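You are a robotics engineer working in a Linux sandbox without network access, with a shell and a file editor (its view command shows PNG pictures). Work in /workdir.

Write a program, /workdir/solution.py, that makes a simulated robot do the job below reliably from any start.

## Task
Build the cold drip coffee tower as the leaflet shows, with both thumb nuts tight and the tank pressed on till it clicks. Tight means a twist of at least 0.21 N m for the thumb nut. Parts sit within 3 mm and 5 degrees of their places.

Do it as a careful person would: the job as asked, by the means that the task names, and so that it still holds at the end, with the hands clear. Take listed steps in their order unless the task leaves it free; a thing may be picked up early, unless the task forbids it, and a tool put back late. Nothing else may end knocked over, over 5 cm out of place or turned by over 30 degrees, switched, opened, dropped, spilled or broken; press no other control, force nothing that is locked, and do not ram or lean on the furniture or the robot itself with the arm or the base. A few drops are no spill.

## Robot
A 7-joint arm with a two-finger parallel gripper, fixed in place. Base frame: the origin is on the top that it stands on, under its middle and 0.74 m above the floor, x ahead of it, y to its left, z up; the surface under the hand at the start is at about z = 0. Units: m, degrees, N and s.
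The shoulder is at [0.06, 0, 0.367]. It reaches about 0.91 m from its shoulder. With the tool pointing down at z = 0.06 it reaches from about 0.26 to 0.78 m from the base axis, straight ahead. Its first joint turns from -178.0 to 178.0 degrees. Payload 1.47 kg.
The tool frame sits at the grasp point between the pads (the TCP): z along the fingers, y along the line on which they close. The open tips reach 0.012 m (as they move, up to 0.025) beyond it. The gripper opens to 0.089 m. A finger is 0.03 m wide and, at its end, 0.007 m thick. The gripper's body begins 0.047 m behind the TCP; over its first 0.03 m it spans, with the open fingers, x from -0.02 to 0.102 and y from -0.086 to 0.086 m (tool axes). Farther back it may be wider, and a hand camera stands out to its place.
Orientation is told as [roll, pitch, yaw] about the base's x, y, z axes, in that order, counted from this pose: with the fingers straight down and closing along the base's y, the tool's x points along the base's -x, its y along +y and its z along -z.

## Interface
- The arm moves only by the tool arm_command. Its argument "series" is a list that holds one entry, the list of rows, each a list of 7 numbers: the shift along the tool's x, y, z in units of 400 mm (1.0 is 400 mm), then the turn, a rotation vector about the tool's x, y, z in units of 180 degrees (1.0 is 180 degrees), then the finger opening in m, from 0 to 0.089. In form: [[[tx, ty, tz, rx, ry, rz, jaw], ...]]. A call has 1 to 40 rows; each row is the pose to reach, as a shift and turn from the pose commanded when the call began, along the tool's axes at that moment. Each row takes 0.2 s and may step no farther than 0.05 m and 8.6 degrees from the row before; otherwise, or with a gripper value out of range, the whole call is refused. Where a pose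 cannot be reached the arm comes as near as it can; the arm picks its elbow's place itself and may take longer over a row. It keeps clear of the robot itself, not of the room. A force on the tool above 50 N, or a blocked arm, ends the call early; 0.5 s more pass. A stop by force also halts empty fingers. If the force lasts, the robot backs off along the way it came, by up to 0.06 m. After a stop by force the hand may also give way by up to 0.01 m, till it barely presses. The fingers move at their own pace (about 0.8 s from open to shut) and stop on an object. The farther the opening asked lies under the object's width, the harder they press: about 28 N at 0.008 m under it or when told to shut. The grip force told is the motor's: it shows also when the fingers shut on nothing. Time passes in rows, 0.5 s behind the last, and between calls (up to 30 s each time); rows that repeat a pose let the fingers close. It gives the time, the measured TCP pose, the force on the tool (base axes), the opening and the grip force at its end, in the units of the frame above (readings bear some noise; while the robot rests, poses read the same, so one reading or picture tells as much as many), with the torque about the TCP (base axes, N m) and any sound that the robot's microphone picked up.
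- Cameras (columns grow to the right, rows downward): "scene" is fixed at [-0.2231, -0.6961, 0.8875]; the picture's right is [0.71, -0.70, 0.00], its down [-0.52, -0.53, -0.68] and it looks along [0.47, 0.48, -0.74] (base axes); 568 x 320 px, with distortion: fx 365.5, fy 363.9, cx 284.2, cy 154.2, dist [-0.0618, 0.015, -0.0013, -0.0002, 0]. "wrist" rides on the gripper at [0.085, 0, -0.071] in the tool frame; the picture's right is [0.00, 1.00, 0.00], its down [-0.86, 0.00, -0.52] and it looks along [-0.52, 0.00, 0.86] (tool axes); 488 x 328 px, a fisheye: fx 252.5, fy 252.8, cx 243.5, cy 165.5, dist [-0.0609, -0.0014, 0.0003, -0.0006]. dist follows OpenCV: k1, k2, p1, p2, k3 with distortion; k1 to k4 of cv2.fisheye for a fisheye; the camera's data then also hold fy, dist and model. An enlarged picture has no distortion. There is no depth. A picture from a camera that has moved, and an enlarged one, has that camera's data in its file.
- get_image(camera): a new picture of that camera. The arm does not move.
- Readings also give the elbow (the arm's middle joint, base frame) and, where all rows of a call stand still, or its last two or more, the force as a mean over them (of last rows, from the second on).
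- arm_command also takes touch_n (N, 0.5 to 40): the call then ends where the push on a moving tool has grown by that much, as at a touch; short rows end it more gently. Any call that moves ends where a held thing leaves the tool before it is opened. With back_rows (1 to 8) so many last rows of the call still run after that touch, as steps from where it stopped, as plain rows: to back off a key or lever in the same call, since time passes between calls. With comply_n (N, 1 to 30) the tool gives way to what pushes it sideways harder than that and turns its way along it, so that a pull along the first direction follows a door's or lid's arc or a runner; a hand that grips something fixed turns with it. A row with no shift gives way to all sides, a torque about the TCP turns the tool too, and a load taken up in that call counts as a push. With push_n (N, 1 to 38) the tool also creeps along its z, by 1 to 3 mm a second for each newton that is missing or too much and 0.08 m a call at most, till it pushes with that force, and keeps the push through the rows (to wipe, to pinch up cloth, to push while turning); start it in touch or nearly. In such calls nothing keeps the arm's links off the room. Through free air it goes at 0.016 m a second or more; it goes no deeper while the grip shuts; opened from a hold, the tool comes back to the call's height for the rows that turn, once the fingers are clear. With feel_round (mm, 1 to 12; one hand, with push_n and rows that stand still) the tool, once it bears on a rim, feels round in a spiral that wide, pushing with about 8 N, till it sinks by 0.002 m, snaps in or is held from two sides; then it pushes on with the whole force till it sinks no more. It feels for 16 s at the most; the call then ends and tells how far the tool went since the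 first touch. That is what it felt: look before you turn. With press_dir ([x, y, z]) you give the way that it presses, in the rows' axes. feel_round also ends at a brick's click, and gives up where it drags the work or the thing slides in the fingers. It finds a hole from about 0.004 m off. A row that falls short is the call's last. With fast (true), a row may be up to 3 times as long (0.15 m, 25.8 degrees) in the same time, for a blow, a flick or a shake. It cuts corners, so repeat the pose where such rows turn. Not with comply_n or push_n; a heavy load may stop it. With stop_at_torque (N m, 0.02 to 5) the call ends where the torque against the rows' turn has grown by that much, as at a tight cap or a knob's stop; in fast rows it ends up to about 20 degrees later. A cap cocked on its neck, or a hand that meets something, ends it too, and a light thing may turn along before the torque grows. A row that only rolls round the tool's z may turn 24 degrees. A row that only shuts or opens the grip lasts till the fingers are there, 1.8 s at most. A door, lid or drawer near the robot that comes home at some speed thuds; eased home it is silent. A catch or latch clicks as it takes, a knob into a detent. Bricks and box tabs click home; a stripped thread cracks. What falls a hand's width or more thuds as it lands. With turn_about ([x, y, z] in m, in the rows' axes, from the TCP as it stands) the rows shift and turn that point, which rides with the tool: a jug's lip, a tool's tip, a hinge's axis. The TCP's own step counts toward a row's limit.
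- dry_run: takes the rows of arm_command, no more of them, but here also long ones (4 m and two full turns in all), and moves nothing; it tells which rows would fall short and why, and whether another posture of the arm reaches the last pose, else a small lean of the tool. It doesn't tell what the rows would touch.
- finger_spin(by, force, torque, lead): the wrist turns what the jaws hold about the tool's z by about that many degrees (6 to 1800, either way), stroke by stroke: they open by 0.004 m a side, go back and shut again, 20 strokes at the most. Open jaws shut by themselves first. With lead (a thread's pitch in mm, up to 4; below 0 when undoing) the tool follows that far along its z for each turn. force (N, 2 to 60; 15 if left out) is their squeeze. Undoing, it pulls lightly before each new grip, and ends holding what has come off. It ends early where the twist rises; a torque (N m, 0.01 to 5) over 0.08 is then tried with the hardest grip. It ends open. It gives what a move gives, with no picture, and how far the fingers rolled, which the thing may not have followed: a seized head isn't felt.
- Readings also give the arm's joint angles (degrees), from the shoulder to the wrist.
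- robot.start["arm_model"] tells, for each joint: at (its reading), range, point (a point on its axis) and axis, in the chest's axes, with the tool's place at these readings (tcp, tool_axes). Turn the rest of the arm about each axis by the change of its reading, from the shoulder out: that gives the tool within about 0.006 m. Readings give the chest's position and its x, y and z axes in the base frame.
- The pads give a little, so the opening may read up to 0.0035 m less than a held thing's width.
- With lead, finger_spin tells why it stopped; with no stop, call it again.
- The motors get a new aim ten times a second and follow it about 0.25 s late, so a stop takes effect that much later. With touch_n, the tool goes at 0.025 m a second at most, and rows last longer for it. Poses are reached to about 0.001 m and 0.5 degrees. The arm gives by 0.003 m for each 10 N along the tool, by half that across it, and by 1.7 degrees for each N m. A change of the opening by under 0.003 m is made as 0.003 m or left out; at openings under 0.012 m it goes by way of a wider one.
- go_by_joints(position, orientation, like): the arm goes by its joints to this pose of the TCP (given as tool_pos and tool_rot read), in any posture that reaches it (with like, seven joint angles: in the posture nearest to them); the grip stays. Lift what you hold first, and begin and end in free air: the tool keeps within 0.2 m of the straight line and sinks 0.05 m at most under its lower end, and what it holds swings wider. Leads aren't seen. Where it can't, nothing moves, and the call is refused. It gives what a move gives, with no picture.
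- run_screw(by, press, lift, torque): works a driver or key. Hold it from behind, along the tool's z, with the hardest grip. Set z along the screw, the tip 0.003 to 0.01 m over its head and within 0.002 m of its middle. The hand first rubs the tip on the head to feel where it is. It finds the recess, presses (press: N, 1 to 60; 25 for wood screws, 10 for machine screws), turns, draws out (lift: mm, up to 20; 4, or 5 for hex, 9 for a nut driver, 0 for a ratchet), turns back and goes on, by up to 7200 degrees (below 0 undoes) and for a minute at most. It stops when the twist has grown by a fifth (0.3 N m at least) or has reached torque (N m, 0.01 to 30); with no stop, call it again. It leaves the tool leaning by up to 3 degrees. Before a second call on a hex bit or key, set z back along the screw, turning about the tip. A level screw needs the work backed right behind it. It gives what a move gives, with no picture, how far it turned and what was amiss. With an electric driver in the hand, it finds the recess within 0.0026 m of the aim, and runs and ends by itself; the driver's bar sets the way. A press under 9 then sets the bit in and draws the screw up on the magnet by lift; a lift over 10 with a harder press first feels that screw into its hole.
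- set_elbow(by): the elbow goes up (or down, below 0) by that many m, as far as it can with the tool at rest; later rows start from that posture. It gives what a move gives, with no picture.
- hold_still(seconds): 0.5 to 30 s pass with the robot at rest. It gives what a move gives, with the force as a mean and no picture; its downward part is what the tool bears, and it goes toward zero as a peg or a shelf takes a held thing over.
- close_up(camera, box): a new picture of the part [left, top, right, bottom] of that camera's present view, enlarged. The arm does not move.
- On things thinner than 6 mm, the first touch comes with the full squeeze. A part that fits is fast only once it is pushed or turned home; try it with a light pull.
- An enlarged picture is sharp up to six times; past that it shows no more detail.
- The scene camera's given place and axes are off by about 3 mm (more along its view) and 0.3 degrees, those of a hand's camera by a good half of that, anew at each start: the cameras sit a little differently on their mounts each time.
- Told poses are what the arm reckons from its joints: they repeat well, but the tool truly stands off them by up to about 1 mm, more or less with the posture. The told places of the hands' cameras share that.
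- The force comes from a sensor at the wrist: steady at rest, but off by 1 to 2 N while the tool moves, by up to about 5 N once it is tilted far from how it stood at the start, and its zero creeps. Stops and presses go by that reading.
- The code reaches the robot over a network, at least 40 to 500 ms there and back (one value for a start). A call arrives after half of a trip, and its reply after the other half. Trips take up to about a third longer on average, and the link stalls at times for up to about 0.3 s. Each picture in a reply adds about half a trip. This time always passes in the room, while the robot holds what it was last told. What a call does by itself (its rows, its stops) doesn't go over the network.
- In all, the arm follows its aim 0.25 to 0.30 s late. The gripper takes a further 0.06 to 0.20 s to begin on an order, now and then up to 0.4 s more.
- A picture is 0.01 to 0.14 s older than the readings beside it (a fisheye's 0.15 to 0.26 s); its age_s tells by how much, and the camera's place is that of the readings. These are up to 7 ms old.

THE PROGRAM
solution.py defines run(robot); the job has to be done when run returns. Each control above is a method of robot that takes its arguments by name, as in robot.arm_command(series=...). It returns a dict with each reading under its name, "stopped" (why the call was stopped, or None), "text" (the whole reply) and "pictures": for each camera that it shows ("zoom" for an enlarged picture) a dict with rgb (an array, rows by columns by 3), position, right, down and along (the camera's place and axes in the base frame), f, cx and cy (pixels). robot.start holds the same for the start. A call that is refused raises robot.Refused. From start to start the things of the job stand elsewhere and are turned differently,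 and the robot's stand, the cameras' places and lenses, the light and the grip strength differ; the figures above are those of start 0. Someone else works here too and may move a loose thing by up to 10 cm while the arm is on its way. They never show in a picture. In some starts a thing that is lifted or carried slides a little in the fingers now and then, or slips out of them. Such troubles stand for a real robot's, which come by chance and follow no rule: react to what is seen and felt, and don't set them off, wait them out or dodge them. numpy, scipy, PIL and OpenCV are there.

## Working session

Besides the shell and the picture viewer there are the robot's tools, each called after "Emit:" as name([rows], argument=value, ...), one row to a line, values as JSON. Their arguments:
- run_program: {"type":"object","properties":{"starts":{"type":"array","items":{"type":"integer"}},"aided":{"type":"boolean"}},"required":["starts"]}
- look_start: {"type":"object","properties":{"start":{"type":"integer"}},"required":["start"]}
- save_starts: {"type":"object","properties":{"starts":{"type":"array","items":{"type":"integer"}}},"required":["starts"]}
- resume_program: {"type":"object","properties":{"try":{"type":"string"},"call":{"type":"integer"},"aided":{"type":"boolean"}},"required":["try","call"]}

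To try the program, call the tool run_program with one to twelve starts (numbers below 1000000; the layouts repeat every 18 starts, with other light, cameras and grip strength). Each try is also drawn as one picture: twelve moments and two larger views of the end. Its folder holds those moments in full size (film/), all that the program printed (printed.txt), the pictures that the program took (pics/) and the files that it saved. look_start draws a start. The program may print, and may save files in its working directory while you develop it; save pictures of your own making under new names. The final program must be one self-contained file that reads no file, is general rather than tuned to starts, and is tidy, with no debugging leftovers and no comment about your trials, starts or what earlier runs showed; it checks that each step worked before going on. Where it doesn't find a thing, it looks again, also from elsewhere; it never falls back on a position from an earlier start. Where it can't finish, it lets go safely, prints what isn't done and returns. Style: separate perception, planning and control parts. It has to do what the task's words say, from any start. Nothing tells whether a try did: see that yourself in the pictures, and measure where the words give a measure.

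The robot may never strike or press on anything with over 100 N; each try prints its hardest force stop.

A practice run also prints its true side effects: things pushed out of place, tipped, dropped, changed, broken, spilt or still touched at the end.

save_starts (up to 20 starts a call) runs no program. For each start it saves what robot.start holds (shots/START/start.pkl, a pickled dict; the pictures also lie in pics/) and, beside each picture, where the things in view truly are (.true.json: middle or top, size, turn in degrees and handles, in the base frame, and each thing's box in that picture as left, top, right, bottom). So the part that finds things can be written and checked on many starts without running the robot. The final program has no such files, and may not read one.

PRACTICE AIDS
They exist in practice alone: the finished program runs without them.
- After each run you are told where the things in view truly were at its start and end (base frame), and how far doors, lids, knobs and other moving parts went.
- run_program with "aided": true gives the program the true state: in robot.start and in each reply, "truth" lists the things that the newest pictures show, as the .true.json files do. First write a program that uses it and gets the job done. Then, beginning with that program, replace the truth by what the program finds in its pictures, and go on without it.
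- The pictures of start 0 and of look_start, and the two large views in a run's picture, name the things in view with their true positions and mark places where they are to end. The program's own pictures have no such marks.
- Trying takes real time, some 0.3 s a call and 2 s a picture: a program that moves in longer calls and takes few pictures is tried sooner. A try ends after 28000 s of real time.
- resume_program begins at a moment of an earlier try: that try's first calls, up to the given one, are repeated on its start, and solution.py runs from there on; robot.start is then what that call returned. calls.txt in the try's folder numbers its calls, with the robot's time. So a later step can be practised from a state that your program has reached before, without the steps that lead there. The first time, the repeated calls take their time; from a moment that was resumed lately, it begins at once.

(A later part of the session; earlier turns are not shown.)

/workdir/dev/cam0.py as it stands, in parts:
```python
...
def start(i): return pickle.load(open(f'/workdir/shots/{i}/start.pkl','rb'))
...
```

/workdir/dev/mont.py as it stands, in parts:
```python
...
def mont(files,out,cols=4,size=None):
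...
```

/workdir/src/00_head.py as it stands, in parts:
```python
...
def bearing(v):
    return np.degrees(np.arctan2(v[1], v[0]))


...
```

```bash
cd /workdir; cat src/30_view.py src/50_plan0.py src/70_arm.py dev/logrobot.py dev/env.py dev/mont.py
```

```text
# ======================================================================================
# Perception: pictures
# ======================================================================================

class View:
    """A picture with its camera. For the wrist camera, opening tells where the fingers hide the view."""

    def __init__(self, picture, opening=None):
        self.rgb = picture["rgb"]
        self.size = np.array(self.rgb.shape[1::-1])
        self.focal = np.array([picture["f"], picture.get("fy", picture["f"])])
        self.centre = np.array([picture["cx"], picture["cy"]])
        self.lens, self.bend = picture.get("model"), picture.get("dist")
        axes = np.column_stack([picture["right"], picture["down"], picture["along"]])
        self.told = pose(picture["position"], Rotation.from_matrix(axes).as_matrix())
        self.at = self.told
        self.opening = opening

    def mount(self, error):
        """Puts the camera where it truly sits; error is its pose in the frame that the robot tells."""
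        self.at = self.told @ error
        return self

    @property
    def tool(self):
        return self.told @ inverse(CAMERA)

    @property
    def eye(self):
        return self.at[:3, 3]

    def project(self, points):
        p = (points - self.eye) @ self.at[:3, :3]
        if self.lens == "fisheye":
            r = np.hypot(p[..., 0], p[..., 1]) + 1e-9
            t = np.arctan2(r, p[..., 2])
            k, t2 = self.bend, np.minimum(t * t, 2.0)
            xy = p[..., :2] * (t * (1 + t2 * (k[0] + t2 * (k[1] + t2 * (k[2] + t2 * k[3])))) / r)[..., None]
        else:
            xy = p[..., :2] / np.maximum(p[..., 2:], 1e-4)
            if self.bend is not None:
                r2 = np.minimum((xy * xy).sum(-1, keepdims=True), 4.0)
                xy = xy * (1 + r2 * (self.bend[0] + r2 * self.bend[1]))
        return self.centre + self.focal * xy

    def sample(self, image, pixels):
        """The image's values at these pixels, zero outside."""
        flat = np.clip(pixels.reshape(-1, 2), -10, 4000).astype(np.float32)
        padded = np.zeros((-(-len(flat) // 1024) * 1024, 2), np.float32)
        padded[:len(flat)] = flat
        values = cv2.remap(image, padded.reshape(-1, 1024, 2), None, cv2.INTER_LINEAR)
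        return values.reshape(len(padded), -1)[:len(flat)].reshape(pixels.shape[:-1] + image.shape[2:])

    def paint(self, mask, solids, value):
        for solid in solids:
            points = solid.skin(0.02)
            points = points[(points - self.eye) @ self.at[:3, 2] > 0.01]
            if len(points) > 2:
                outline = cv2.convexHull(np.clip(self.project(points), -9000, 9000).astype(np.int32))
                cv2.fillConvexPoly(mask, outline, value)

    def open_pixels(self):
        """1 where the picture shows the room, 0 where the hand or the lens's rim is."""
        mask = np.ones(self.rgb.shape[:2], np.uint8)
        if self.lens == "fisheye":
            rows, columns = np.indices(mask.shape)
            mask[np.hypot(columns - self.centre[0], rows - self.centre[1]) > 0.96 * self.focal[0]] = 0
        if self.opening is not None:
            self.paint(mask, [s.moved(self.tool) for s in finger_solids(self.opening) + palm_solids()[:1]], 0)
            rim = 2 * int(0.012 * self.focal[0]) + 1
            mask = cv2.erode(mask, np.ones((rim, rim), np.uint8))
        return mask.astype(np.float32)


def ramp(value, low, high):
    return np.clip((value - low) / (high - low), 0, 1).astype(np.float32)


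def ground_grid(low, high, step, height=0.0):
    """Points of a level grid, indexed by x and then y."""
    xs, ys = np.meshgrid(np.arange(low[0], high[0], step), np.arange(low[1], high[1], step), indexing="ij")
    return np.dstack([xs, ys, np.full_like(xs, height)]).astype(np.float32)


def find_table(views):
    """The blue table top as a box whose x axis points away from its open side."""
    grid = ground_grid((-1.3, -1.4), (1.5, 1.4), 0.01)
    blue, seen = np.zeros((2,) + grid.shape[:2])
    for view in views:
        red, green, blue_part = np.moveaxis(cv2.blur(view.rgb, (3, 3)).astype(np.float32) + 4, 2, 0)
        like_top = (blue_part > 1.22 * red) & (green > 1.08 * red) & (blue_part > 1.06 * green) & (blue_part > 60)
        pixels, free = view.project(grid), view.open_pixels()
        blue += view.sample(like_top * free, pixels)
        seen += view.sample(free, pixels)
    top = ndimage.binary_opening((blue > 0.7) & (blue > 0.3 * seen), np.ones((4, 4)))
    labels, _ = ndimage.label(ndimage.binary_closing(top, np.ones((7, 7))))
    areas = np.bincount(labels.ravel())
    top &= (labels > 0) & (areas[labels] > 200)
    if top.sum() < 1000:
        raise Trouble("the table is not in view")
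    middle, sides, angle = cv2.minAreaRect(grid[top][:, :2].copy())
    ways = [(heading(angle + 90 * k), sides[k % 2] / 2, sides[1 - k % 2] / 2) for k in range(4)]
    ahead, depth, width = min(ways, key=lambda way: way[1] - way[0][:2] @ middle)
    return Solid(pose((*middle, -0.02), turn(Z, bearing(ahead))), (depth, width, 0.02))


def walls_round(table):
    depth, width, _ = table.half
    walls = [box((depth, depth + 1), (-2, 2), (0, 3)), box((-2, 2), (width, width + 1), (0, 3)),
             box((-2, 2), (-width - 1, -width), (0, 3))]
    return [wall.moved(table.at) for wall in walls]


def clearance(points, solids, radii=0.0, enough=0.06):
    """The least distance from the points (or balls) to the solids, counted up to enough."""
    middle = (points.min(0) + points.max(0)) / 2
    spread = np.linalg.norm(points - middle, axis=1).max() + np.max(radii)
    near = [s for s in solids if s.distance(middle) < spread + enough]
    return min([enough] + [(s.distance(points) - radii).min() for s in near])


# ======================================================================================
# Control: the arm
# ======================================================================================

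class Arm:
    """Moves the tool in the base frame and keeps the newest readings."""

    def __init__(self, robot):
        self.robot = robot
        self.jaw = OPEN
        self._read(robot.start, None)

    def _read(self, reply, aim):
        self.reply, self.stopped = reply, reply["stopped"]
        self.at = pose(reply["tool_pos"], tool_axes(*reply["tool_rot"][::-1]))
        self.joints = np.array(reply["joint angles"])
        self.opening = reply["opening"]
        self.force = np.array(reply["contact_force"])
        self.aim = self.at if aim is None or self.stopped else aim
        return reply

    def _row(self, target):
        step = inverse(self.aim) @ target
        spin = Rotation.from_matrix(step[:3, :3]).as_rotvec(degrees=True)
        return [float(v) for v in (*step[:3, 3] / 0.4, *spin / 180, self.jaw)]

    def rows_to(self, target, step=0.04, rest=0):
        length, angle = gap(self.aim, target)
        count = int(np.clip(np.ceil(max(length / step, angle / 7)), 1, 40 - rest))
        return [[self._row(between(self.aim, target, min(1, (k + 1) / count))) for k in range(count + rest)]]

    def line(self, target, step=0.04, rest=0, **how):
        """Goes straight to target and tells why it stopped short, if it did."""
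        reply = self.robot.arm_command(series=self.rows_to(target, step, rest), **how)
        self._read(reply, None if "push_n" in how or "comply_n" in how else target)
        return self.stopped

    def by_joints(self, target, joints):
        rpy = Rotation.from_matrix(target[:3, :3] @ TOOL_DOWN).as_euler("xyz", degrees=True)
        self._read(self.robot.go_by_joints(position=target[:3, 3].tolist(), orientation=rpy.tolist(),
                                           like=joints.tolist()), target)
        return self.stopped

    def rest(self, seconds=0.5):
        self._read(self.robot.hold_still(seconds=seconds), self.aim)

    def set_jaw(self, opening):
        self.jaw = float(np.clip(opening, 0, OPEN))
        self.line(self.aim)


import pickle as _pk, time as _tm
class _Log:
    """dev only: logs every call to log.txt"""
    def __init__(s,r): s._r=r; s.start=r.start; s.Refused=r.Refused; s.f=open('log.txt','w'); s.n=0; s.calls=[]; s.t0=_tm.time()
    def note(s,*a): print('#',*a,file=s.f,flush=True)
    def __getattr__(s,name):
        fn=getattr(s._r,name)
        def call(**kw):
            k2={k:(('%d rows->'%len(v[0]))+str(np.round(np.array(v[0][-1])*[400,400,400,180,180,180,1000],1).tolist()) if k=='series' else (np.round(v,3).tolist() if not isinstance(v,str) else v)) for k,v in kw.items()}
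            s.n+=1
            try: r=fn(**kw)
            except s.Refused as e:
                print(s.n,name,k2,'REFUSED',e,file=s.f,flush=True); raise
            std=('time_s','tool_pos','tool_rot','contact_force','moment','opening','grip_force','joint angles')
            skip=std+('elbow','joints allow','chest ','truth')
            extra=' | '.join(l for l in r['text'].split('\n') if not l.startswith(skip))
            print(s.n,'[%.0f]'%(_tm.time()-s.t0),name,k2,*[r[k] for k in std if k in r],extra if name not in('close_up','get_image') else '',file=s.f,flush=True)
            if r.get('truth'): s.truth=r['truth']
            return r
        return call
import sys,glob,pickle,os; sys.path.insert(0,'/workdir/dev')
from mont import mont
from cam0 import start,loadpic
for _f in sorted(glob.glob('/workdir/src/*.py')): exec(compile(open(_f).read(),_f,'exec'))
np.set_printoptions(precision=4,suppress=True,linewidth=170)
def plane(v,o,eu,ev,ur,vr,S,grid=None,lab=2):
    U,V=np.meshgrid(np.arange(ur[0],ur[1],1/S),np.arange(vr[0],vr[1],1/S))
    im=v.sample(v.rgb[...,::-1].copy(),v.project(np.array(o)+U[...,None]*np.array(eu)+V[...,None]*np.array(ev)))
    im=(255*(im/255.)**0.75).astype('u1')
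    if grid:
        for t in np.arange(np.ceil(ur[0]/grid)*grid,ur[1]-1/S,grid):
            x=int(round((t-ur[0])*S)); im[::5,x]=(0,0,255) if abs(t)>1e-6 else (0,255,0)
            if round(t/grid)%lab==0: cv2.putText(im,'%d'%round(t*1000),(x-8,im.shape[0]-4),0,0.35,(0,255,255),1)
        for t in np.arange(np.ceil(vr[0]/grid)*grid,vr[1]-1/S,grid):
            y=int(round((t-vr[0])*S)); im[y,::5]=(0,0,255) if abs(t)>1e-6 else (0,255,0)
            if round(t/grid)%lab==0: cv2.putText(im,'%d'%round(-t*1000),(0,y+3),0,0.35,(0,255,255),1)
    return im
import cv2,numpy as np,sys,glob
def mont(files,out,cols=4,size=None):
    ims=[cv2.imread(f) if isinstance(f,str) else f for f in files]
    h=max(i.shape[0] for i in ims); w=max(i.shape[1] for i in ims)
    ims=[cv2.copyMakeBorder(i,0,h-i.shape[0],0,w-i.shape[1],cv2.BORDER_CONSTANT) for i in ims]
    for f,i in zip(files,ims):
        if isinstance(f,str): cv2.putText(i,f.split('/')[-1][:-4],(3,14),0,0.45,(0,255,255),1)
    while len(ims)%cols: ims.append(np.zeros_like(ims[0]))
    M=np.vstack([np.hstack(ims[k:k+cols]) for k in range(0,len(ims),cols)])
    if size: M=cv2.resize(M,None,fx=size,fy=size,interpolation=cv2.INTER_AREA)
    cv2.imwrite(out,M)
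if __name__=='__main__':
    mont(sys.argv[3:],'dev/v.png',int(sys.argv[1]),float(sys.argv[2]))
```

```bash
cd /workdir; cat dev/x_survey.py
```

```text
def run(robot):
    robot=_Log(robot); arm=Arm(robot); kin=Kinematics(robot.start)
    data={'survey':[], 'close':[], 'calib':[], 'side':[]}; truth={}
    def pic(cam='wrist',box=None):
        r=robot.get_image(camera=cam) if box is None else robot.close_up(camera=cam,box=[float(b) for b in box])
        for t in r.get('truth',[]): truth[(t['name'],round(t['centre'][0],2),round(t['centre'][1],2))]=t
        return r['pictures']['zoom' if box else cam]
    P=robot.start['pictures']
    def zoom(c,half):
        v=View(P['wrist']); v.at=arm.at@CAMERA; u=v.project(np.array(c)); h=max(40,252*half/np.linalg.norm(v.eye-c))
        if not (20<u[0]<468 and 20<u[1]<300): return None
        return pic(box=np.clip([u[0]-h,u[1]-h,u[0]+h,u[1]+h],0,[488,328,488,328]).tolist())
    table=find_table([View(P['scene']),View(P['wrist'],OPEN)]); walls=walls_round(table)
    arm.line(shifted(arm.at,Z*(0.40-arm.at[2,3])))
    q=kin.posture(arm.at); q=kin.posture(pose(arm.at[:3,3],tool_axes(bearing(arm.at[:3,3]-SHOULDER)+180+np.clip(-arm.joints[6],-120,120))))
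    arm.by_joints(kin.forward(q),q)
    def free(q,obs=walls): 
        B,R=kin.balls(q); return min(clearance(B,obs,R),clearance(apply(kin.forward(q),hand_points(OPEN)[::5]),obs))>0.03
    def go(q):
        q0=arm.joints; n=int(np.ceil(abs(q[0]-q0[0])/60+1e-6))
        if not all(free(q0+(q-q0)*s) for s in np.linspace(0,1,12)): robot.note('blocked path'); return False
        try:
          for k in range(1,n+1):
            qq=q0+(q-q0)*k/n; arm.by_joints(kin.forward(qq),qq)
        except robot.Refused: return False
        arm.rest(); return True
    def aim(c,dy,pitch,height):
        R=tool_axes(bearing(c-SHOULDER)+180+dy,pitch); al=R@CAMERA[:3,2]; C=c-al*(height-c[2])/-al[2]
        T=pose(C-R@CAMERA[:3,3],R); q=kin.posture(T)
        return q if q is not None and -38<q[1]<60 and q[3]>55 and free(q) else None
    spots=[]
    for v in (-0.5,0.35):
        for u in (-0.7,-0.35,0,0.35,0.7):
            c=apply(table.at,(v*table.half[0],u*table.half[1],0.02)); d=(c-SHOULDER)*(1,1,0); r=np.linalg.norm(d)
            c=c+unit(d)*(np.clip(r,0.2,0.68)-r)
            if c[0]<0.2 and -0.2<c[1]<0.28 and v<0 and abs(bearing(d))>100: continue
            for dy,pitch in ((0,31),(0,15),(0,0),(45,10),(-45,10),(90,10),(-90,10),(150,15),(-150,15),(0,-12),(0,45)):
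                q=aim(c,dy,pitch,0.46)
                if q is not None: spots.append(q); break
            else: robot.note('no spot',u,v)
    for q in sorted(spots,key=lambda q:q[0]):
        if go(q): data['survey'].append(pic())
    data['scene']=pic('scene')
    for t in sorted(truth.values(),key=lambda t:-bearing(np.array(t['centre'])-SHOULDER))+[None]:
        if t is None:
            t=[t for t in truth.values() if t['name']=='water tank' and all(n!='water tank' for n,*_ in data['close'])]
            if not t: break
            t=t[0]
        c=np.array(t['centre'])
        if t['name']=='drip tower base': c[2]=0.015
        for dy,pitch in ((0,10),(60,10),(-60,10),(150,10),(-150,10),(0,31),(0,-5),(150,-10),(0,45)):
            q=aim(c,dy,pitch,0.45)
            if q is not None and go(q):
                data['close'].append((t['name'],t['centre'],zoom(c,max(t['size'])*0.6+0.025))); break
    b=[t for t in truth.values() if t['name']=='drip tower base'][0]; c=np.array(b['centre'])*(1,1,0)
    az=bearing(c-SHOULDER)
    q=aim(c,0,0,0.45)
    if q is not None: go(q)
    for y in sorted((b['yaw']+90*k+45 for k in range(4)),key=lambda y:wrap(180+az-y)):
        q=kin.posture(pose(c+Z*0.32,tool_axes(y)))
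        if q is not None and go(q):
            data['calib'].append([zoom(c+Z*0.243+heading(b['yaw'])*0.07,0.02),zoom(c+Z*0.243-heading(b['yaw'])*0.07,0.02),zoom(c+Z*0.02,0.045)])
    arm.line(shifted(arm.at,Z*0.08))
    if SIDE:
        obs=walls+[Solid(pose(t['centre'],turn(Z,t['yaw'])),tuple(np.array(t['size'])/2)) for t in truth.values()]+[box((0.16,1),(-0.3,0.3),(0,0.27)).moved(table.at)]+STAND[:1]
        seen=set()
        for t in sorted(truth.values(),key=lambda t:-bearing(np.array(t['centre'])-SHOULDER)):
            c=np.array(t['centre'])
            if t['name'] in seen: continue
            if t['name']=='drip tower base': c[2]=0.015
            for dy in (90,-90,60,-60,120,-120,30,-30,150,-150,0):
                R=tool_axes(bearing(c-SHOULDER)+180+dy,-38); al=R@CAMERA[:3,2]; T=pose(c-al*0.33-R@CAMERA[:3,3],R)
                qs=[kin.posture(shifted(T,Z*h)) for h in np.linspace(0,0.42-T[2,3],6)]
                if any(q is None or not free(q,obs) or q[1]<-45 or abs(q[4])>100 for q in qs) or np.abs(np.diff(qs,axis=0)).max()>35: continue
                if clearance(np.linspace(c-al*0.3,c-al*0.13,20),obs[3:])<0.02: continue
                if go(qs[-1]):
                    arm.line(T); arm.rest(); data['side'].append((t['name'],t['centre'],zoom(c,min(0.11,max(t['size'])*0.6+0.015)))); seen.add(t['name'])
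                    arm.line(kin.forward(qs[-1])); arm.by_joints(arm.aim,qs[-1]); break
    data['truth']=list(truth.values()); data['table']=(table.at,table.half)
    _pk.dump(data,open('survey.pkl','wb'))
SIDE=True
```

View /workdir/start0/pics/000_scene.png

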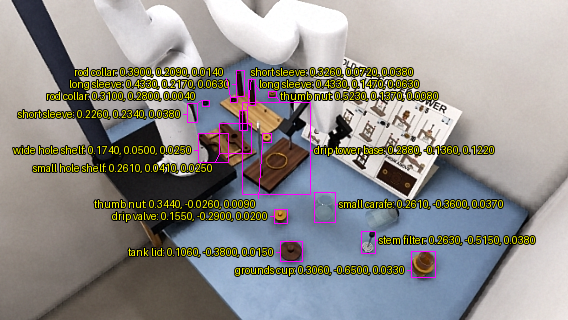

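```bash
cd /workdir; cat dev/truth.py; python3 dev/truth.py | head -60; ls shots/0 shots/0/pics; python3 -c "
import json;d=json.load(open('shots/0/pics/000_scene.true.json'));print(json.dumps(d)[:1800])"; ls runs; cat dev/cal0.py
```

```text
import json,sys
for i in range(18):
    seen={}
    for cam in ['scene','wrist']:
        t=json.load(open(f'shots/{i}/pics/000_{cam}.true.json'))
        for th in t['things']:
            seen[(th['name'],tuple(th['centre']))]=th
    print('---',i)
    print('; '.join(f"{th['name']} {th['centre']} y{th['yaw']:.0f}"+(f" T{th['tilt']}" if th['tilt'] else '') for k,th in sorted(seen.items())))
--- 0
drip tower base [0.288, -0.136, 0.122] y6; drip valve [0.155, -0.29, 0.02] y-180; grounds cup [0.306, -0.65, 0.033] y-175; long sleeve [0.433, 0.147, 0.063] y-90; long sleeve [0.433, 0.217, 0.063] y-90; rod collar [0.31, 0.28, 0.004] y12; rod collar [0.39, 0.209, 0.014] y26; short sleeve [0.226, 0.234, 0.038] y131; short sleeve [0.326, 0.072, 0.038] y-84; small carafe [0.261, -0.36, 0.037] y158; small hole shelf [0.261, 0.041, 0.025] y-96; stem filter [0.263, -0.515, 0.038] y104; tank lid [0.106, -0.38, 0.015] y102; thumb nut [0.344, -0.026, 0.009] y-122 T14; thumb nut [0.523, 0.137, 0.008] y-123; wide hole shelf [0.174, 0.05, 0.025] y-96
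--- 1
drip tower base [0.268, -0.253, 0.122] y-88; drip valve [0.217, -0.619, 0.02] y151; grounds cup [0.405, -0.412, 0.033] y94; long sleeve [0.417, 0.028, 0.063] y-90; long sleeve [0.418, 0.098, 0.063] y-90; rod collar [0.384, 0.19, 0.004] y113; rod collar [0.546, -0.075, 0.004] y-88; short sleeve [0.403, -0.016, 0.048] y-65; short sleeve [0.497, 0.067, 0.038] y-150; small carafe [0.033, -0.344, 0.037] y152; small hole shelf [0.27, 0.0, 0.025] y-97; stem filter [0.216, -0.513, 0.038] y172; tank lid [0.278, -0.716, 0.015] y-158; thumb nut [0.37, 0.102, 0.018] y132; thumb nut [0.418, -0.319, 0.008] y-134; wide hole shelf [0.183, 0.011, 0.025] y-97
--- 2
drip tower base [0.276, -0.115, 0.122] y-128; drip valve [0.059, -0.269, 0.02] y91; grounds cup [0.395, -0.182, 0.033] y84; long sleeve [0.622, 0.01, 0.063] y-135; long sleeve [0.672, 0.059, 0.063] y-135; rod collar [0.496, 0.268, 0.004] y-65; rod collar [0.559, 0.126, 0.004] y-97; short sleeve [0.589, -0.123, 0.01] y-136 T90; short sleeve [0.601, 0.059, 0.048] y78; small carafe [0.151, -0.502, 0.037] y49; small hole shelf [0.412, 0.102, 0.025] y-115; stem filter [-0.104, -0.351, 0.038] y149; tank lid [0.083, -0.359, 0.015] y75; thumb nut [0.654, 0.167, 0.008] y171; thumb nut [0.718, -0.085, 0.008] y-27; wide hole shelf [0.332, 0.139, 0.025] y-115
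--- 3
drip tower base [0.298, -0.111, 0.122] y-84; drip valve [0.42, -0.108, 0.02] y-25; grounds cup [0.007, -0.384, 0.033] y-12; long sleeve [0.433, 0.247, 0.063] y-90; long sleeve [0.433, 0.317, 0.063] y-90; rod collar [0.31, 0.211, 0.004] y65; rod collar [0.514, 0.179, 0.004] y65; short sleeve [0.266, 0.344, 0.038] y34; short sleeve [0.455, 0.062, 0.038] y-85; small carafe [0.176, -0.195, 0.037] y19; small hole shelf [0.246, 0.178, 0.025] y-92; stem filter [0.082, -0.297, 0.038] y-139; tank lid [0.381, -0.375, 0.015] y138; thumb nut [0.131, 0.309, 0.008] y-8; thumb nut [0.404, 0.023, 0.008] y-85; wide hole shelf [0.158, 0.182, 0.025] y-92
--- 4
drip tower base [0.249, -0.276, 0.122] y-87; drip valve [0.312, -0.457, 0.02] y-114; grounds cup [0.162, -0.592, 0.033] y-115; long sleeve [0.448, 0.086, 0.063] y-104; long sleeve [0.465, 0.154, 0.063] y-104; rod collar [0.418, -0.235, 0.004] y171; rod collar [0.544, 0.059, 0.004] y-161; short sleeve [0.373, -0.232, 0.038] y152; short sleeve [0.392, -0.418, 0.038] y-67; small carafe [0.271, -0.565, 0.037] y87; small hole shelf [0.257, 0.012, 0.025] y-83; stem filter [0.148, -0.299, 0.038] y-28; tank lid [0.445, -0.635, 0.015] y117; thumb nut [0.393, 0.153, 0.018] y93; thumb nut [0.422, -0.111, 0.008] y89; wide hole shelf [0.17, 0.002, 0.025] y-83
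--- 5
drip tower base [0.27, -0.159, 0.122] y-104; drip valve [0.319, -0.35, 0.02] y-82; grounds cup [0.09, -0.247, 0.033] y4; long sleeve [0.419, 0.279, 0.063] y-88; long sleeve [0.422, 0.209, 0.063] y-88; rod collar [0.363, 0.292, 0.014] y-48; rod collar [0.433, 0.355, 0.004] y-101; short sleeve [0.347, -0.007, 0.038] y-119; short sleeve [0.626, 0.169, 0.038] y79; small carafe [0.42, -0.273, 0.037] y-174; small hole shelf [0.255, 0.115, 0.025] y-75; stem filter [0.061, -0.419, 0.038] y-17; tank lid [0.259, -0.572, 0.015] y-156; thumb nut [0.203, 0.279, 0.008] y-171; thumb nut [0.407, -0.007, 0.008] y-65; wide hole shelf [0.17, 0.092, 0.025] y-75
--- 6
drip tower base [0.258, -0.278, 0.122] y-89; drip valve [0.116, -0.379, 0.02] y-175; grounds cup [0.194, -0.46, 0.033] y148; long sleeve [0.426, 0.107, 0.063] y-89; long sleeve [0.428, 0.037, 0.063] y-89; rod collar [0.3, 0.132, 0.004] y32; rod collar [0.392, -0.239, 0.004] y71; short sleeve [0.375, 0.057, 0.048] y-152; short sleeve [0.518, -0.004, 0.038] y14; small carafe [0.316, -0.488, 0.037] y-36; small hole shelf [0.282, -0.019, 0.025] y-96; stem filter [0.396, -0.632, 0.038] y37; tank lid [0.206, -0.648, 0.015] y119; thumb nut [0.361, 0.177, 0.008] y112; thumb nut [0.37, -0.176, 0.008] y-169; wide hole shelf [0.194, -0.009, 0.025] y-96
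--- 7
drip tower base [0.413, -0.117, 0.122] y24; drip valve [0.001, -0.281, 0.02] y-179; grounds cup [0.224, 0.004, 0.033] y143; long sleeve [0.693, 0.081, 0.063] y-135; long sleeve [0.742, 0.13, 0.063] y-135; rod collar [0.55, 0.181, 0.004] y-121; rod collar [0.844, 0.072, 0.004] y172; short sleeve [0.542, 0.045, 0.048] y65; short sleeve [0.684, -0.056, 0.038] y151; small carafe [0.067, -0.192, 0.037] y155; small hole shelf [0.402, 0.142, 0.025] y-119; stem filter [0.169, 0.107, 0.038] y-57; tank lid [0.187, -0.263, 0.015] y-165; thumb nut [0.672, 0.139, 0.018] y-14; thumb nut [0.721, -0.016, 0.008] y154; wide hole shelf [0.325, 0.185, 0.025] y-119
--- 8
drip tower base [0.28, 0.039, 0.122] y-83; drip valve [0.355, -0.186, 0.02] y93; grounds cup [0.416, -0.076, 0.033] y107; long sleeve [0.416, 0.325, 0.063] y-100; long sleeve [0.428, 0.394, 0.063] y-100; rod collar [0.47, 0.507, 0.004] y-4; rod collar [0.588, 0.395, 0.004] y-136; short sleeve [0.407, 0.491, 0.038] y-123; short sleeve [0.53, 0.356, 0.038] y-161; small hole shelf [0.205, 0.307, 0.025] y-75; stem filter [0.219, -0.138, 0.038] y71; tank lid [0.239, -0.436, 0.015] y5; thumb nut [0.23, 0.477, 0.008] y165; thumb nut [0.401, 0.091, 0.008] y-132; water tank [0.294, -0.34, 0.028] y158 T90; wide hole shelf [0.12, 0.285, 0.025] y-75
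--- 9
drip tower base [0.257, -0.187, 0.122] y132; drip valve [0.354, -0.086, 0.02] y-175; grounds cup [0.021, -0.521, 0.033] y-77; long sleeve [0.586, -0.042, 0.063] y-132; long sleeve [0.633, 0.01, 0.063] y-132; rod collar [0.628, -0.143, 0.004] y-96; rod collar [0.634, 0.086, 0.004] y118; short sleeve [0.403, -0.136, 0.038] y-8; short sleeve [0.782, 0.019, 0.038] y171; small carafe [0.095, -0.262, 0.037] y-79; small hole shelf [0.338, 0.078, 0.025] y-168; stem filter [0.108, -0.458, 0.038] y67; tank lid [-0.121, -0.24, 0.015] y55; thumb nut [0.42, -0.198, 0.008] y-167; thumb nut [0.592, 0.206, 0.008] y163; wide hole shelf [0.32, 0.164, 0.025] y-168
--- 10
drip tower base [0.242, 0.223, 0.122] y-78; drip valve [0.394, 0.093, 0.02] y113; grounds cup [0.34, -0.176, 0.033] y-131; long sleeve [0.433, 0.547, 0.063] y-90; long sleeve [0.433, 0.617, 0.063] y-90; rod collar [0.323, 0.439, 0.004] y-25; rod collar [0.37, 0.326, 0.004] y79; short sleeve [0.354, 0.547, 0.048] y-139; short sleeve [0.496, 0.469, 0.038] y-57; small carafe [0.379, 0.017, 0.037] y-156; small hole shelf [0.229, 0.468, 0.025] y-112; stem filter [0.258, 0.016, 0.038] y-82; tank lid [0.135, -0.158, 0.015] y-42; thumb nut [0.486, 0.694, 0.008] y-85; thumb nut [0.535, 0.519, 0.008] y-90; wide hole shelf [0.147, 0.501, 0.025] y-112
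--- 11
drip tower base [0.14, -0.231, 0.122] y138; drip valve [0.098, -0.405, 0.02] y138; grounds cup [-0.124, -0.525, 0.033] y38; long sleeve [0.552, -0.061, 0.063] y-135; long sleeve [0.601, -0.011, 0.063] y-135; rod collar [0.483, 0.131, 0.004] y48; rod collar [0.64, -0.17, 0.004] y-167; short sleeve [0.324, -0.112, 0.038] y-26; short sleeve [0.542, 0.12, 0.038] y90; small carafe [0.15, -0.607, 0.037] y70; small hole shelf [0.352, 0.034, 0.025] y-163; stem filter [-0.017, -0.361, 0.038] y-56; tank lid [0.0, -0.537, 0.015] y121; thumb nut [0.491, -0.134, 0.018] y87; thumb nut [0.559, -0.149, 0.008] y-73; wide hole shelf [0.327, 0.118, 0.025] y-163
--- 12
drip tower base [0.315, -0.185, 0.122] y-92; drip valve [0.19, -0.605, 0.02] y-171; grounds cup [0.009, -0.279, 0.033] y122; long sleeve [0.42, 0.205, 0.063] y-87; long sleeve [0.424, 0.135, 0.063] y-87; rod collar [0.218, 0.258, 0.004] y24; short sleeve [0.405, -0.08, 0.038] y-121; short sleeve [0.446, -0.254, 0.038] y-28; small carafe [0.395, -0.522, 0.037] y-83; small hole shelf [0.256, 0.083, 0.025] y-75; stem filter [0.199, -0.333, 0.038] y-171; tank lid [0.394, -0.632, 0.015] y108; thumb nut [0.396, 0.274, 0.008] y-160; thumb nut [0.493, 0.194, 0.008] y-127; water tank [0.271, -0.427, 0.028] y-108 T90; wide hole shelf [0.171, 0.061, 0.025] y-75
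--- 13
drip tower base [0.26, -0.065, 0.122] y-101; drip valve [0.062, -0.357, 0.02] y34; grounds cup [0.216, -0.331, 0.033] y170; long sleeve [0.433, 0.247, 0.063] y-90; long sleeve [0.433, 0.317, 0.063] y-90; rod collar [0.189, 0.304, 0.004] y-157; rod collar [0.551, 0.175, 0.004] y65; short sleeve [0.129, 0.3, 0.038] y-69; short sleeve [0.414, 0.382, 0.038] y12; small carafe [0.381, -0.12, 0.037] y85; small hole shelf [0.252, 0.175, 0.025] y-86; stem filter [0.447, -0.367, 0.038] y-66; tank lid [0.394, -0.275, 0.015] y-46; thumb nut [0.375, -0.038, 0.008] y148; thumb nut [0.442, 0.007, 0.008] y-119; wide hole shelf [0.164, 0.168, 0.025] y-86
--- 14
drip tower base [0.215, -0.161, 0.122] y-130; drip valve [0.207, -0.318, 0.02] y-100; grounds cup [-0.151, -0.27, 0.033] y120; long sleeve [0.549, -0.03, 0.063] y-141; long sleeve [0.604, 0.014, 0.063] y-141; rod collar [0.438, 0.199, 0.004] y-110; rod collar [0.626, 0.177, 0.004] y111; short sleeve [0.598, -0.16, 0.038] y-47; short sleeve [0.686, -0.098, 0.038] y-159; small carafe [0.111, -0.457, 0.037] y-139; small hole shelf [0.327, 0.03, 0.025] y-164; stem filter [-0.061, -0.362, 0.038] y-34; tank lid [-0.07, -0.551, 0.015] y50; thumb nut [0.346, -0.232, 0.008] y-140; thumb nut [0.368, -0.165, 0.008] y-144; wide hole shelf [0.304, 0.115, 0.025] y-164
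--- 15
drip tower base [0.278, -0.089, 0.122] y-99; drip valve [0.309, -0.384, 0.02] y-104; grounds cup [0.133, -0.486, 0.033] y-93; long sleeve [0.433, 0.247, 0.063] y-90; long sleeve [0.433, 0.317, 0.063] y-90; rod collar [0.233, 0.377, 0.004] y-32; rod collar [0.424, -0.104, 0.004] y-129; short sleeve [0.214, 0.328, 0.038] y-22; short sleeve [0.444, 0.066, 0.038] y96; small carafe [0.428, -0.426, 0.037] y-74; small hole shelf [0.268, 0.151, 0.025] y-84; stem filter [0.139, -0.271, 0.038] y56; tank lid [0.224, -0.425, 0.015] y-140; thumb nut [0.356, 0.064, 0.008] y-165; thumb nut [0.365, 0.253, 0.018] y170; wide hole shelf [0.18, 0.141, 0.025] y-84
--- 16
drip tower base [0.343, 0.17, 0.122] y5; drip valve [0.416, 0.315, 0.02] y102; grounds cup [0.389, 0.046, 0.033] y-160; long sleeve [0.425, 0.519, 0.063] y-92; long sleeve [0.427, 0.589, 0.063] y-92; rod collar [0.199, 0.498, 0.004] y155; rod collar [0.492, 0.647, 0.004] y143; short sleeve [0.286, 0.386, 0.01] y84 T90; short sleeve [0.467, 0.463, 0.038] y-120; small carafe [0.187, 0.103, 0.037] y22; small hole shelf [0.158, 0.33, 0.025] y-113; stem filter [0.2, -0.237, 0.038] y-117; tank lid [0.419, -0.195, 0.015] y61; thumb nut [0.332, 0.596, 0.013] y-71 T47; thumb nut [0.518, 0.482, 0.008] y96; wide hole shelf [0.077, 0.364, 0.025] y-113
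--- 17
drip tower base [0.175, -0.183, 0.122] y-104; drip valve [0.057, -0.357, 0.02] y-157; grounds cup [-0.083, -0.382, 0.033] y-170; long sleeve [0.516, -0.096, 0.063] y-135; long sleeve [0.566, -0.047, 0.063] y-135; rod collar [0.425, 0.157, 0.004] y-32; rod collar [0.65, -0.147, 0.004] y-156; short sleeve [0.347, -0.072, 0.038] y-161; short sleeve [0.481, -0.214, 0.038] y-12; small carafe [0.246, -0.351, 0.037] y-57; small hole shelf [0.334, 0.02, 0.025] y-142; stem filter [0.03, -0.605, 0.038] y-123; tank lid [0.033, -0.496, 0.015] y39; thumb nut [0.306, -0.297, 0.008] y177; thumb nut [0.377, -0.156, 0.018] y117; wide hole shelf [0.28, 0.089, 0.025] y-142
shots/0:
pics
start.pkl

shots/0/pics:
000_scene.json
000_scene.png
000_scene.true.json
000_wrist.json
000_wrist.png
000_wrist.true.json
{"time_s": 0.0, "things": [{"name": "drip tower base", "centre": [0.288, -0.136, 0.122], "size": [0.2, 0.112, 0.243], "yaw": 6.0, "tilt": 0, "foot_top_z": [0.0, 0.243], "box": [242, 102, 310, 194]}, {"name": "long sleeve", "centre": [0.433, 0.217, 0.063], "size": [0.021, 0.021, 0.105], "yaw": -90.0, "tilt": 0, "foot_top_z": [0.01, 0.115], "box": [236, 70, 244, 96]}, {"name": "short sleeve", "centre": [0.226, 0.234, 0.038], "size": [0.021, 0.021, 0.075], "yaw": 131.0, "tilt": 0, "foot_top_z": [0.0, 0.075], "box": [187, 103, 197, 122]}, {"name": "rod collar", "centre": [0.31, 0.28, 0.004], "size": [0.024, 0.024, 0.008], "yaw": 12.0, "tilt": 0, "foot_top_z": [0.0, 0.008], "box": [202, 100, 209, 106]}, {"name": "long sleeve", "centre": [0.433, 0.147, 0.063], "size": [0.021, 0.021, 0.105], "yaw": -90.0, "tilt": 0, "foot_top_z": [0.01, 0.115], "box": [248, 79, 255, 105]}, {"name": "short sleeve", "centre": [0.326, 0.072, 0.038], "size": [0.021, 0.021, 0.075], "yaw": -84.0, "tilt": 0, "foot_top_z":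 [0.0, 0.075], "box": [239, 110, 247, 130]}, {"name": "rod collar", "centre": [0.39, 0.209, 0.014], "size": [0.024, 0.024, 0.008], "yaw": 26.0, "tilt": 0, "foot_top_z": [0.01, 0.018], "box": [230, 97, 237, 102]}, {"name": "wide hole shelf", "centre": [0.174, 0.05, 0.025], "size": [0.168, 0.058, 0.01], "yaw": -96.0, "tilt": 0, "foot_top_z": [0.02, 0.03], "box": [198, 133, 228, 162]}, {"name": "small hole shelf", "centre": [0.261, 0.041, 0.025], "size": [0.168, 0.058, 0.01], "yaw": -96.0, "tilt": 0, "foot_top_z": [0.02, 0.03], "box": [219, 123, 251, 153]}, {"name": "small carafe", "centre": [0.261, -0.36, 0.037], "size": [0.056, 0.056, 0.075], "yaw": 158.0, "tilt": 0, "foot_top_z": [0.0, 0.075], "box": [314, 192, 335, 222]}, {"name": "grounds cup", "centre": [0.306, -0.65, 0.033], "siz
002_start1
003_start0
004_start6
005_start6
006_start0
007_start18
007_start19
007_start20
008_start19
009_start18
009_start32
010_start18
010_start32
exec(open('/workdir/dev/env.py').read())
def circle_fit(v,c,r,L):
    """quick: centre (at fixed height) and radius of a level circle"""
    a=np.linspace(0,2*np.pi,60,endpoint=False); U=np.c_[np.cos(a),np.sin(a),0*a]; c=np.array(c,float)
    img=cv2.GaussianBlur(v.rgb.astype('f4'),(0,0),1.0)
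    for L in (L,L/2,L/4):
        t=np.linspace(-L,L,41); pr=v.sample(img,v.project(c+U[:,None]*(r+t)[None,:,None]))
        g=np.linalg.norm(np.gradient(pr,axis=1),axis=2); d=t[g.argmax(1)]
        s=least_squares(lambda p:U[:,:2]@p[:2]+p[2]-d,[0,0,0],loss='cauchy',f_scale=L/10).x; c[:2]+=s[:2]; r+=s[2]
    return c,r
def calib(d):
    b=[t for t in d['truth'] if t['name']=='drip tower base'][0]; c=np.array(b['centre'])*(1,1,0)
    pts=[c+Z*0.243+heading(b['yaw'])*0.07,c+Z*0.243-heading(b['yaw'])*0.07,c+Z*0.02]; obs=[]
    for row in d['calib']:
        for k,p in enumerate(row):
            if p is None: continue
            v=View(p)
            if k<2:
                g=ground_grid(pts[k][:2]-0.007,pts[k][:2]+0.007,0.0002,0.243); im=v.sample(v.rgb.astype('f4').min(2),v.project(g))
                K=np.hypot(*np.mgrid[-18:19,-18:19]); K=(K<13)/(K<13).sum()-((K>15)&(K<18))/((K>15)&(K<18)).sum()
                s=cv2.filter2D(im,-1,K.astype('f4')); cc,r=circle_fit(v,g[np.unravel_index(s.argmax(),s.shape)],0.0028,0.0006)
            else:
                g=ground_grid(pts[k][:2]-0.045,pts[k][:2]+0.045,0.0005,0.02); im=v.sample(v.rgb.astype('f4')@np.array([0,1,-1],'f4'),v.project(g))
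                K=np.hypot(*np.mgrid[-75:76,-75:76])*0.5; K=(abs(K-32.5)<1.5)*1.0
                s=cv2.filter2D(im,-1,K.astype('f4'),borderType=cv2.BORDER_CONSTANT); cc,r=circle_fit(v,g[np.unravel_index(s.argmax(),s.shape)],0.034,0.0015)
            obs.append((v,k,v.project(cc),r))
    def res(p):
        E=pose(p[:3],Rotation.from_rotvec(p[3:6]).as_matrix()); P=p[6:].reshape(3,3); out=[]
        for v,k,u,r in obs:
            v.mount(E); out+=list((v.project(P[k])-u)/v.focal*np.linalg.norm(v.eye-P[k])/0.0001)
        return np.r_[out,p[:3]/0.0017,p[3:6]/0.003,(P[:2,2]-0.243)/0.0007,(P[2,2]-0.02)/0.003]
    s=least_squares(res,np.r_[np.zeros(6),np.ravel(pts)],loss='soft_l1',x_scale=0.001); p=s.x
    P=p[6:].reshape(3,3)
    print('E mm',p[:3]*1000,'deg',np.degrees(p[3:6]),'rms mm',np.sqrt(np.mean(s.fun[:-9]**2))*0.1,'span',np.linalg.norm(P[0]-P[1]),'z',P[:,2],'mid',P[:2,:2].mean(0),P[2,:2],c[:2],np.array([o[3] for o in obs])*1000)
    return pose(p[:3],Rotation.from_rotvec(p[3:6]).as_matrix())
```

```bash
cd /workdir; python3 - <<'E'
exec(open('dev/env.py').read())
for r in ['008_start19','010_start18','010_start32']:
    d=pickle.load(open(f'runs/{r}/survey.pkl','rb'))
    print(r,[ (t['name'],t['centre'],t['size'],t['yaw'],t['tilt']) for t in d['truth'] if t['name'] in('water tank','leaflet') or 'board' in t['name'] or 'rack' in t['name']], sorted(set(t['name'] for t in d['truth'])))
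    print(d['table'][0][:3,3],bearing(d['table'][0][:3,0]),d['table'][1])
s=start(0); print(s['arm_model']['range'])
E
grep -n "go_by_joints" runs/010_start32/log.txt | head -8 | cut -c1-420; grep -n "arm_command" runs/010_start32/log.txt | head -8 | cut -c1-330
```

```text
008_start19 [('water tank', [0.331, -0.51, 0.028], [0.056, 0.056, 0.08], -142.0, 90)] ['drip tower base', 'drip valve', 'grounds cup', 'long sleeve', 'rod collar', 'short sleeve', 'small carafe', 'small hole shelf', 'stem filter', 'tank lid', 'thumb nut', 'water tank', 'wide hole shelf']
[ 0.295 -0.29  -0.02 ] -1.4033418597069752e-14 (0.39500001072883606, 0.6000000238418579, 0.02)
010_start18 [('water tank', [0.359, -0.491, 0.028], [0.056, 0.056, 0.08], -19.0, 90), ('leaflet', [0.548, -0.301, 0.133], [0.42, 0.193, 0.265], -87.0, 0), ('parts board', [0.4, 0.112, 0.013], [0.25, 0.11, 0.026], -90.0, 0)] ['drip tower base', 'drip valve', 'grounds cup', 'leaflet', 'long sleeve', 'parts board', 'rod collar', 'short sleeve', 'small carafe', 'small hole shelf', 'stem filter', 'tank lid', 'thumb nut', 'water tank', 'wide hole shelf']
[ 0.305 -0.19  -0.02 ] -1.4033418597069752e-14 (0.39499998092651367, 0.6000000238418579, 0.02)
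010_start32 [('water tank', [0.005, -0.323, 0.028], [0.056, 0.056, 0.08], -47.0, 90), ('leaflet', [0.416, -0.407, 0.133], [0.42, 0.193, 0.265], -134.0, 0)] ['drip tower base', 'drip valve', 'grounds cup', 'leaflet', 'long sleeve', 'rod collar', 'short sleeve', 'small carafe', 'small hole shelf', 'stem filter', 'tank lid', 'thumb nut', 'water tank', 'wide hole shelf']
[ 0.23  -0.205 -0.02 ] -45.000000000000014 (0.3995153307914734, 0.5975052118301392, 0.02)
[[-175.0, 175.0], [-116.0, 118.0], [-175.0, 175.0], [-3.0, 181.0], [-175.0, 175.0], [-95.0, 178.0], [-175.0, 175.0]]
2:2 [2] go_by_joints {'position': [0.43, -0.243, 0.399], 'orientation': [-0.0, -0.0, 26.709], 'like': [-33.251, -7.191, 0.0, 112.907, 0.001, 74.285, 120.032]} 2.8 [0.4296, -0.2429, 0.3996] [0.0, 0.0, 26.8] [0.1, 0.0, 0.3] [0.01, 0.02, -0.01] 0.0889 0.1 [-32.7, -7.2, -0.6, 112.9, 0.0, 74.3, 120.0] 
3:3 [3] go_by_joints {'position': [0.136, -0.428, 0.376], 'orientation': [-13.556, 7.589, 39.147], 'like': [-79.651, -19.767, -0.3, 133.559, 0.004, 50.708, 59.993]} 5.2 [0.1351, -0.4273, 0.3761] [-13.5, 7.7, 39.1] [0.2, 0.1, 0.3] [0.0, 0.04, -0.01] 0.0889 0.0 [-77.8, -19.8, -2.0, 133.5, -1.0, 50.8, 60.8] 
4:4 [4] go_by_joints {'position': [-0.186, -0.331, 0.355], 'orientation': [-0.0, 31.0, 53.399], 'like': [-126.603, -32.334, 0.0, 154.218, 0.008, 27.116, -0.015]} 7.4 [-0.1863, -0.3309, 0.3546] [-0.1, 31.0, 53.2] [0.4, -0.8, 0.1] [0.12, 0.03, -0.06] 0.0889 0.1 [-124.7, -32.2, -2.0, 154.1, -2.4, 27.0, 1.9] 
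7:7 [7] go_by_joints {'position': [-0.153, -0.379, 0.389], 'orientation': [-0.0, 0.0, 60.625], 'like': [-119.373, -8.503, 0.0, 115.979, 0.001, 72.524, -0.006]} 11.1 [-0.1533, -0.3792, 0.3894] [-0.1, 0.2, 60.6] [-0.2, -0.2, 0.1] [0.04, -0.03, -0.01] 0.0889 0.1 [-118.7, -8.6, -0.7, 116.1, 0.0, 72.3, 0.0] 
10:10 [10] go_by_joints {'position': [0.035, -0.564, 0.355], 'orientation': [0.0, 31.0, 87.434], 'like': [-92.553, -1.074, 0.0, 126.15, -0.016, 23.924, 0.021]} 14.9 [0.035, -0.5639, 0.355] [-0.1, 30.6, 87.3] [0.3, 0.1, 0.0] [0.0, 0.04, -0.02] 0.0889 0.1 [-101.5, -0.9, 8.9, 125.7, 0.3, 24.5, -0.1] 
13:13 [13] go_by_joints {'position': [0.172, -0.417, 0.355], 'orientation': [0.0, 31.0, 104.995], 'like': [-74.977, -27.648, 0.0, 150.965, -0.027, 25.684, 0.042]} 19.0 [0.1718, -0.4172, 0.3558] [-0.1, 31.0, 104.7] [0.5, -0.3, 0.4] [0.09, 0.07, -0.03] 0.0889 0.1 [-75.4, -27.6, 0.4, 150.8, 0.2, 25.8, 0.1] 
16:16 [15] go_by_joints {'position': [0.221, -0.357, 0.389], 'orientation': [-0.0, 0.0, 114.274], 'like': [-65.695, -16.779, 0.0, 123.95, 0.001, 72.829, 0.022]} 22.8 [0.2209, -0.3575, 0.389] [0.1, 0.2, 114.4] [-0.1, 0.0, 0.2] [0.01, -0.01, -0.01] 0.0889 0.1 [-69.6, -16.9, 3.4, 124.0, 0.9, 72.7, -1.0] 
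19:19 [18] go_by_joints {'position': [0.374, -0.355, 0.369], 'orientation': [-0.0, 15.0, 131.503], 'like': [-48.464, -11.26, 0.0, 126.623, -0.01, 49.637, 0.032]} 26.1 [0.3747, -0.3555, 0.369] [0.2, 14.7, 131.7] [0.0, 0.4, 0.3] [-0.04, 0.0, 0.0] 0.0889 0.0 [-48.2, -10.9, -0.2, 126.2, -0.2, 50.1, 0.1] 
1:1 [1] arm_command {'series': '2 rows->[0.0, 0.0, -57.4, 0.0, 0.0, 0.0, 89.0]'} 1.2 [0.4296, -0.2427, 0.3995] [0.0, 0.0, 0.0] [0.0, 0.1, 0.1] [0.0, 0.0, 0.0] 0.0889 0.2 [-21.0, -7.3, -11.6, 112.9, -1.5, 74.4, 147.9] 
96:96 [95] arm_command {'series': '3 rows->[-0.7, 0.7, -80.0, 0.1, -0.1, 0.2, 89.0]'} 130.2 [0.3426, -0.2946, 0.459] [-0.1, -0.1, 133.7] [0.1, -0.4, 0.4] [0.06, 0.02, 0.0] 0.0889 0.0 [-45.9, -13.3, -0.3, 109.2, 0.0, 84.2, 0.1] 
101:101 [102] arm_command {'series': '8 rows->[185.7, 0.0, 237.7, 0.0, 0.0, 0.0, 89.0]'} 140.6 [0.271, 0.304, 0.1185] [0.0, -38.0, -32.3] [0.6, 0.5, 0.7] [0.0, 0.15, -0.07] 0.0889 0.0 [73.1, 15.9, -1.0, 140.1, -52.1, 48.7, -31.6] 
104:104 [105] arm_command {'series': '8 rows->[-185.7, -0.0, -237.7, -0.0, -0.0, -0.0, 89.0]'} 145.8 [0.2709, 0.3048, 0.4202] [0.1, -38.0, -32.3] [0.8, 0.6, 0.4] [-0.04, 0.14, -0.09] 0.0889 0.0 [75.2, -15.7, 2.2, 123.1, -34.9, 87.7, -64.2] 
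108:108 [109] arm_command {'series': '8 rows->[172.8, 0.0, 221.2, -0.0, 0.0, 0.0, 89.0]'} 152.2 [0.2198, 0.2939, 0.1387] [-0.1, -38.0, -64.6] [0.6, -0.1, 0.7] [0.07, 0.13, -0.04] 0.0889 0.0 [74.7, 17.5, 1.1, 131.5, -26.0, 64.5, -21.2] 
111:111 [112] arm_command {'series': '8 rows->[-172.8, -0.0, -221.2, 0.0, -0.0, -0.0, 89.0]'} 156.6 [0.2195, 0.2937, 0.4205] [0.0, -37.8, -64.6] [0.9, -0.3, 0.6] [0.09, 0.15, -0.07] 0.0889 0.0 [72.7, -5.6, 5.6, 110.2, -22.1, 105.8, -37.5] 
115:115 [116] arm_command {'series': '8 rows->[172.8, 0.0, 221.2, -0.0, 0.0, 0.0, 89.0]'} 163.7 [0.3046, 0.2269, 0.1391] [-0.1, -38.2, -83.7] [0.4, -0.7, 0.2] [0.12, 0.06, -0.03] 0.0889 0.1 [58.9, 17.6, -1.8, 131.4, -25.0, 64.6, -21.6] 
118:118 [120] arm_command {'series': '8 rows->[-172.8, -0.0, -221.2, 0.0, -0.0, -0.0, 89.0]'} 168.8 [0.3053, 0.2268, 0.4192] [-0.1, -38.0, -83.6] [0.7, -0.7, 0.1] [0.1, 0.08, -0.05] 0.0889 0.1 [57.7, -5.3, 2.1, 110.1, -22.2, 106.2, -36.9] 
```

```bash
cd /workdir; python3 - <<'E'
exec(open('dev/env.py').read())
d=pickle.load(open('runs/010_start18/survey.pkl','rb'))
ims=[p['rgb'][...,::-1].copy() for p in d['survey']]
mont(ims,'dev/v.png',4,0.8)
print(len(ims))
E
```

```text
9
```

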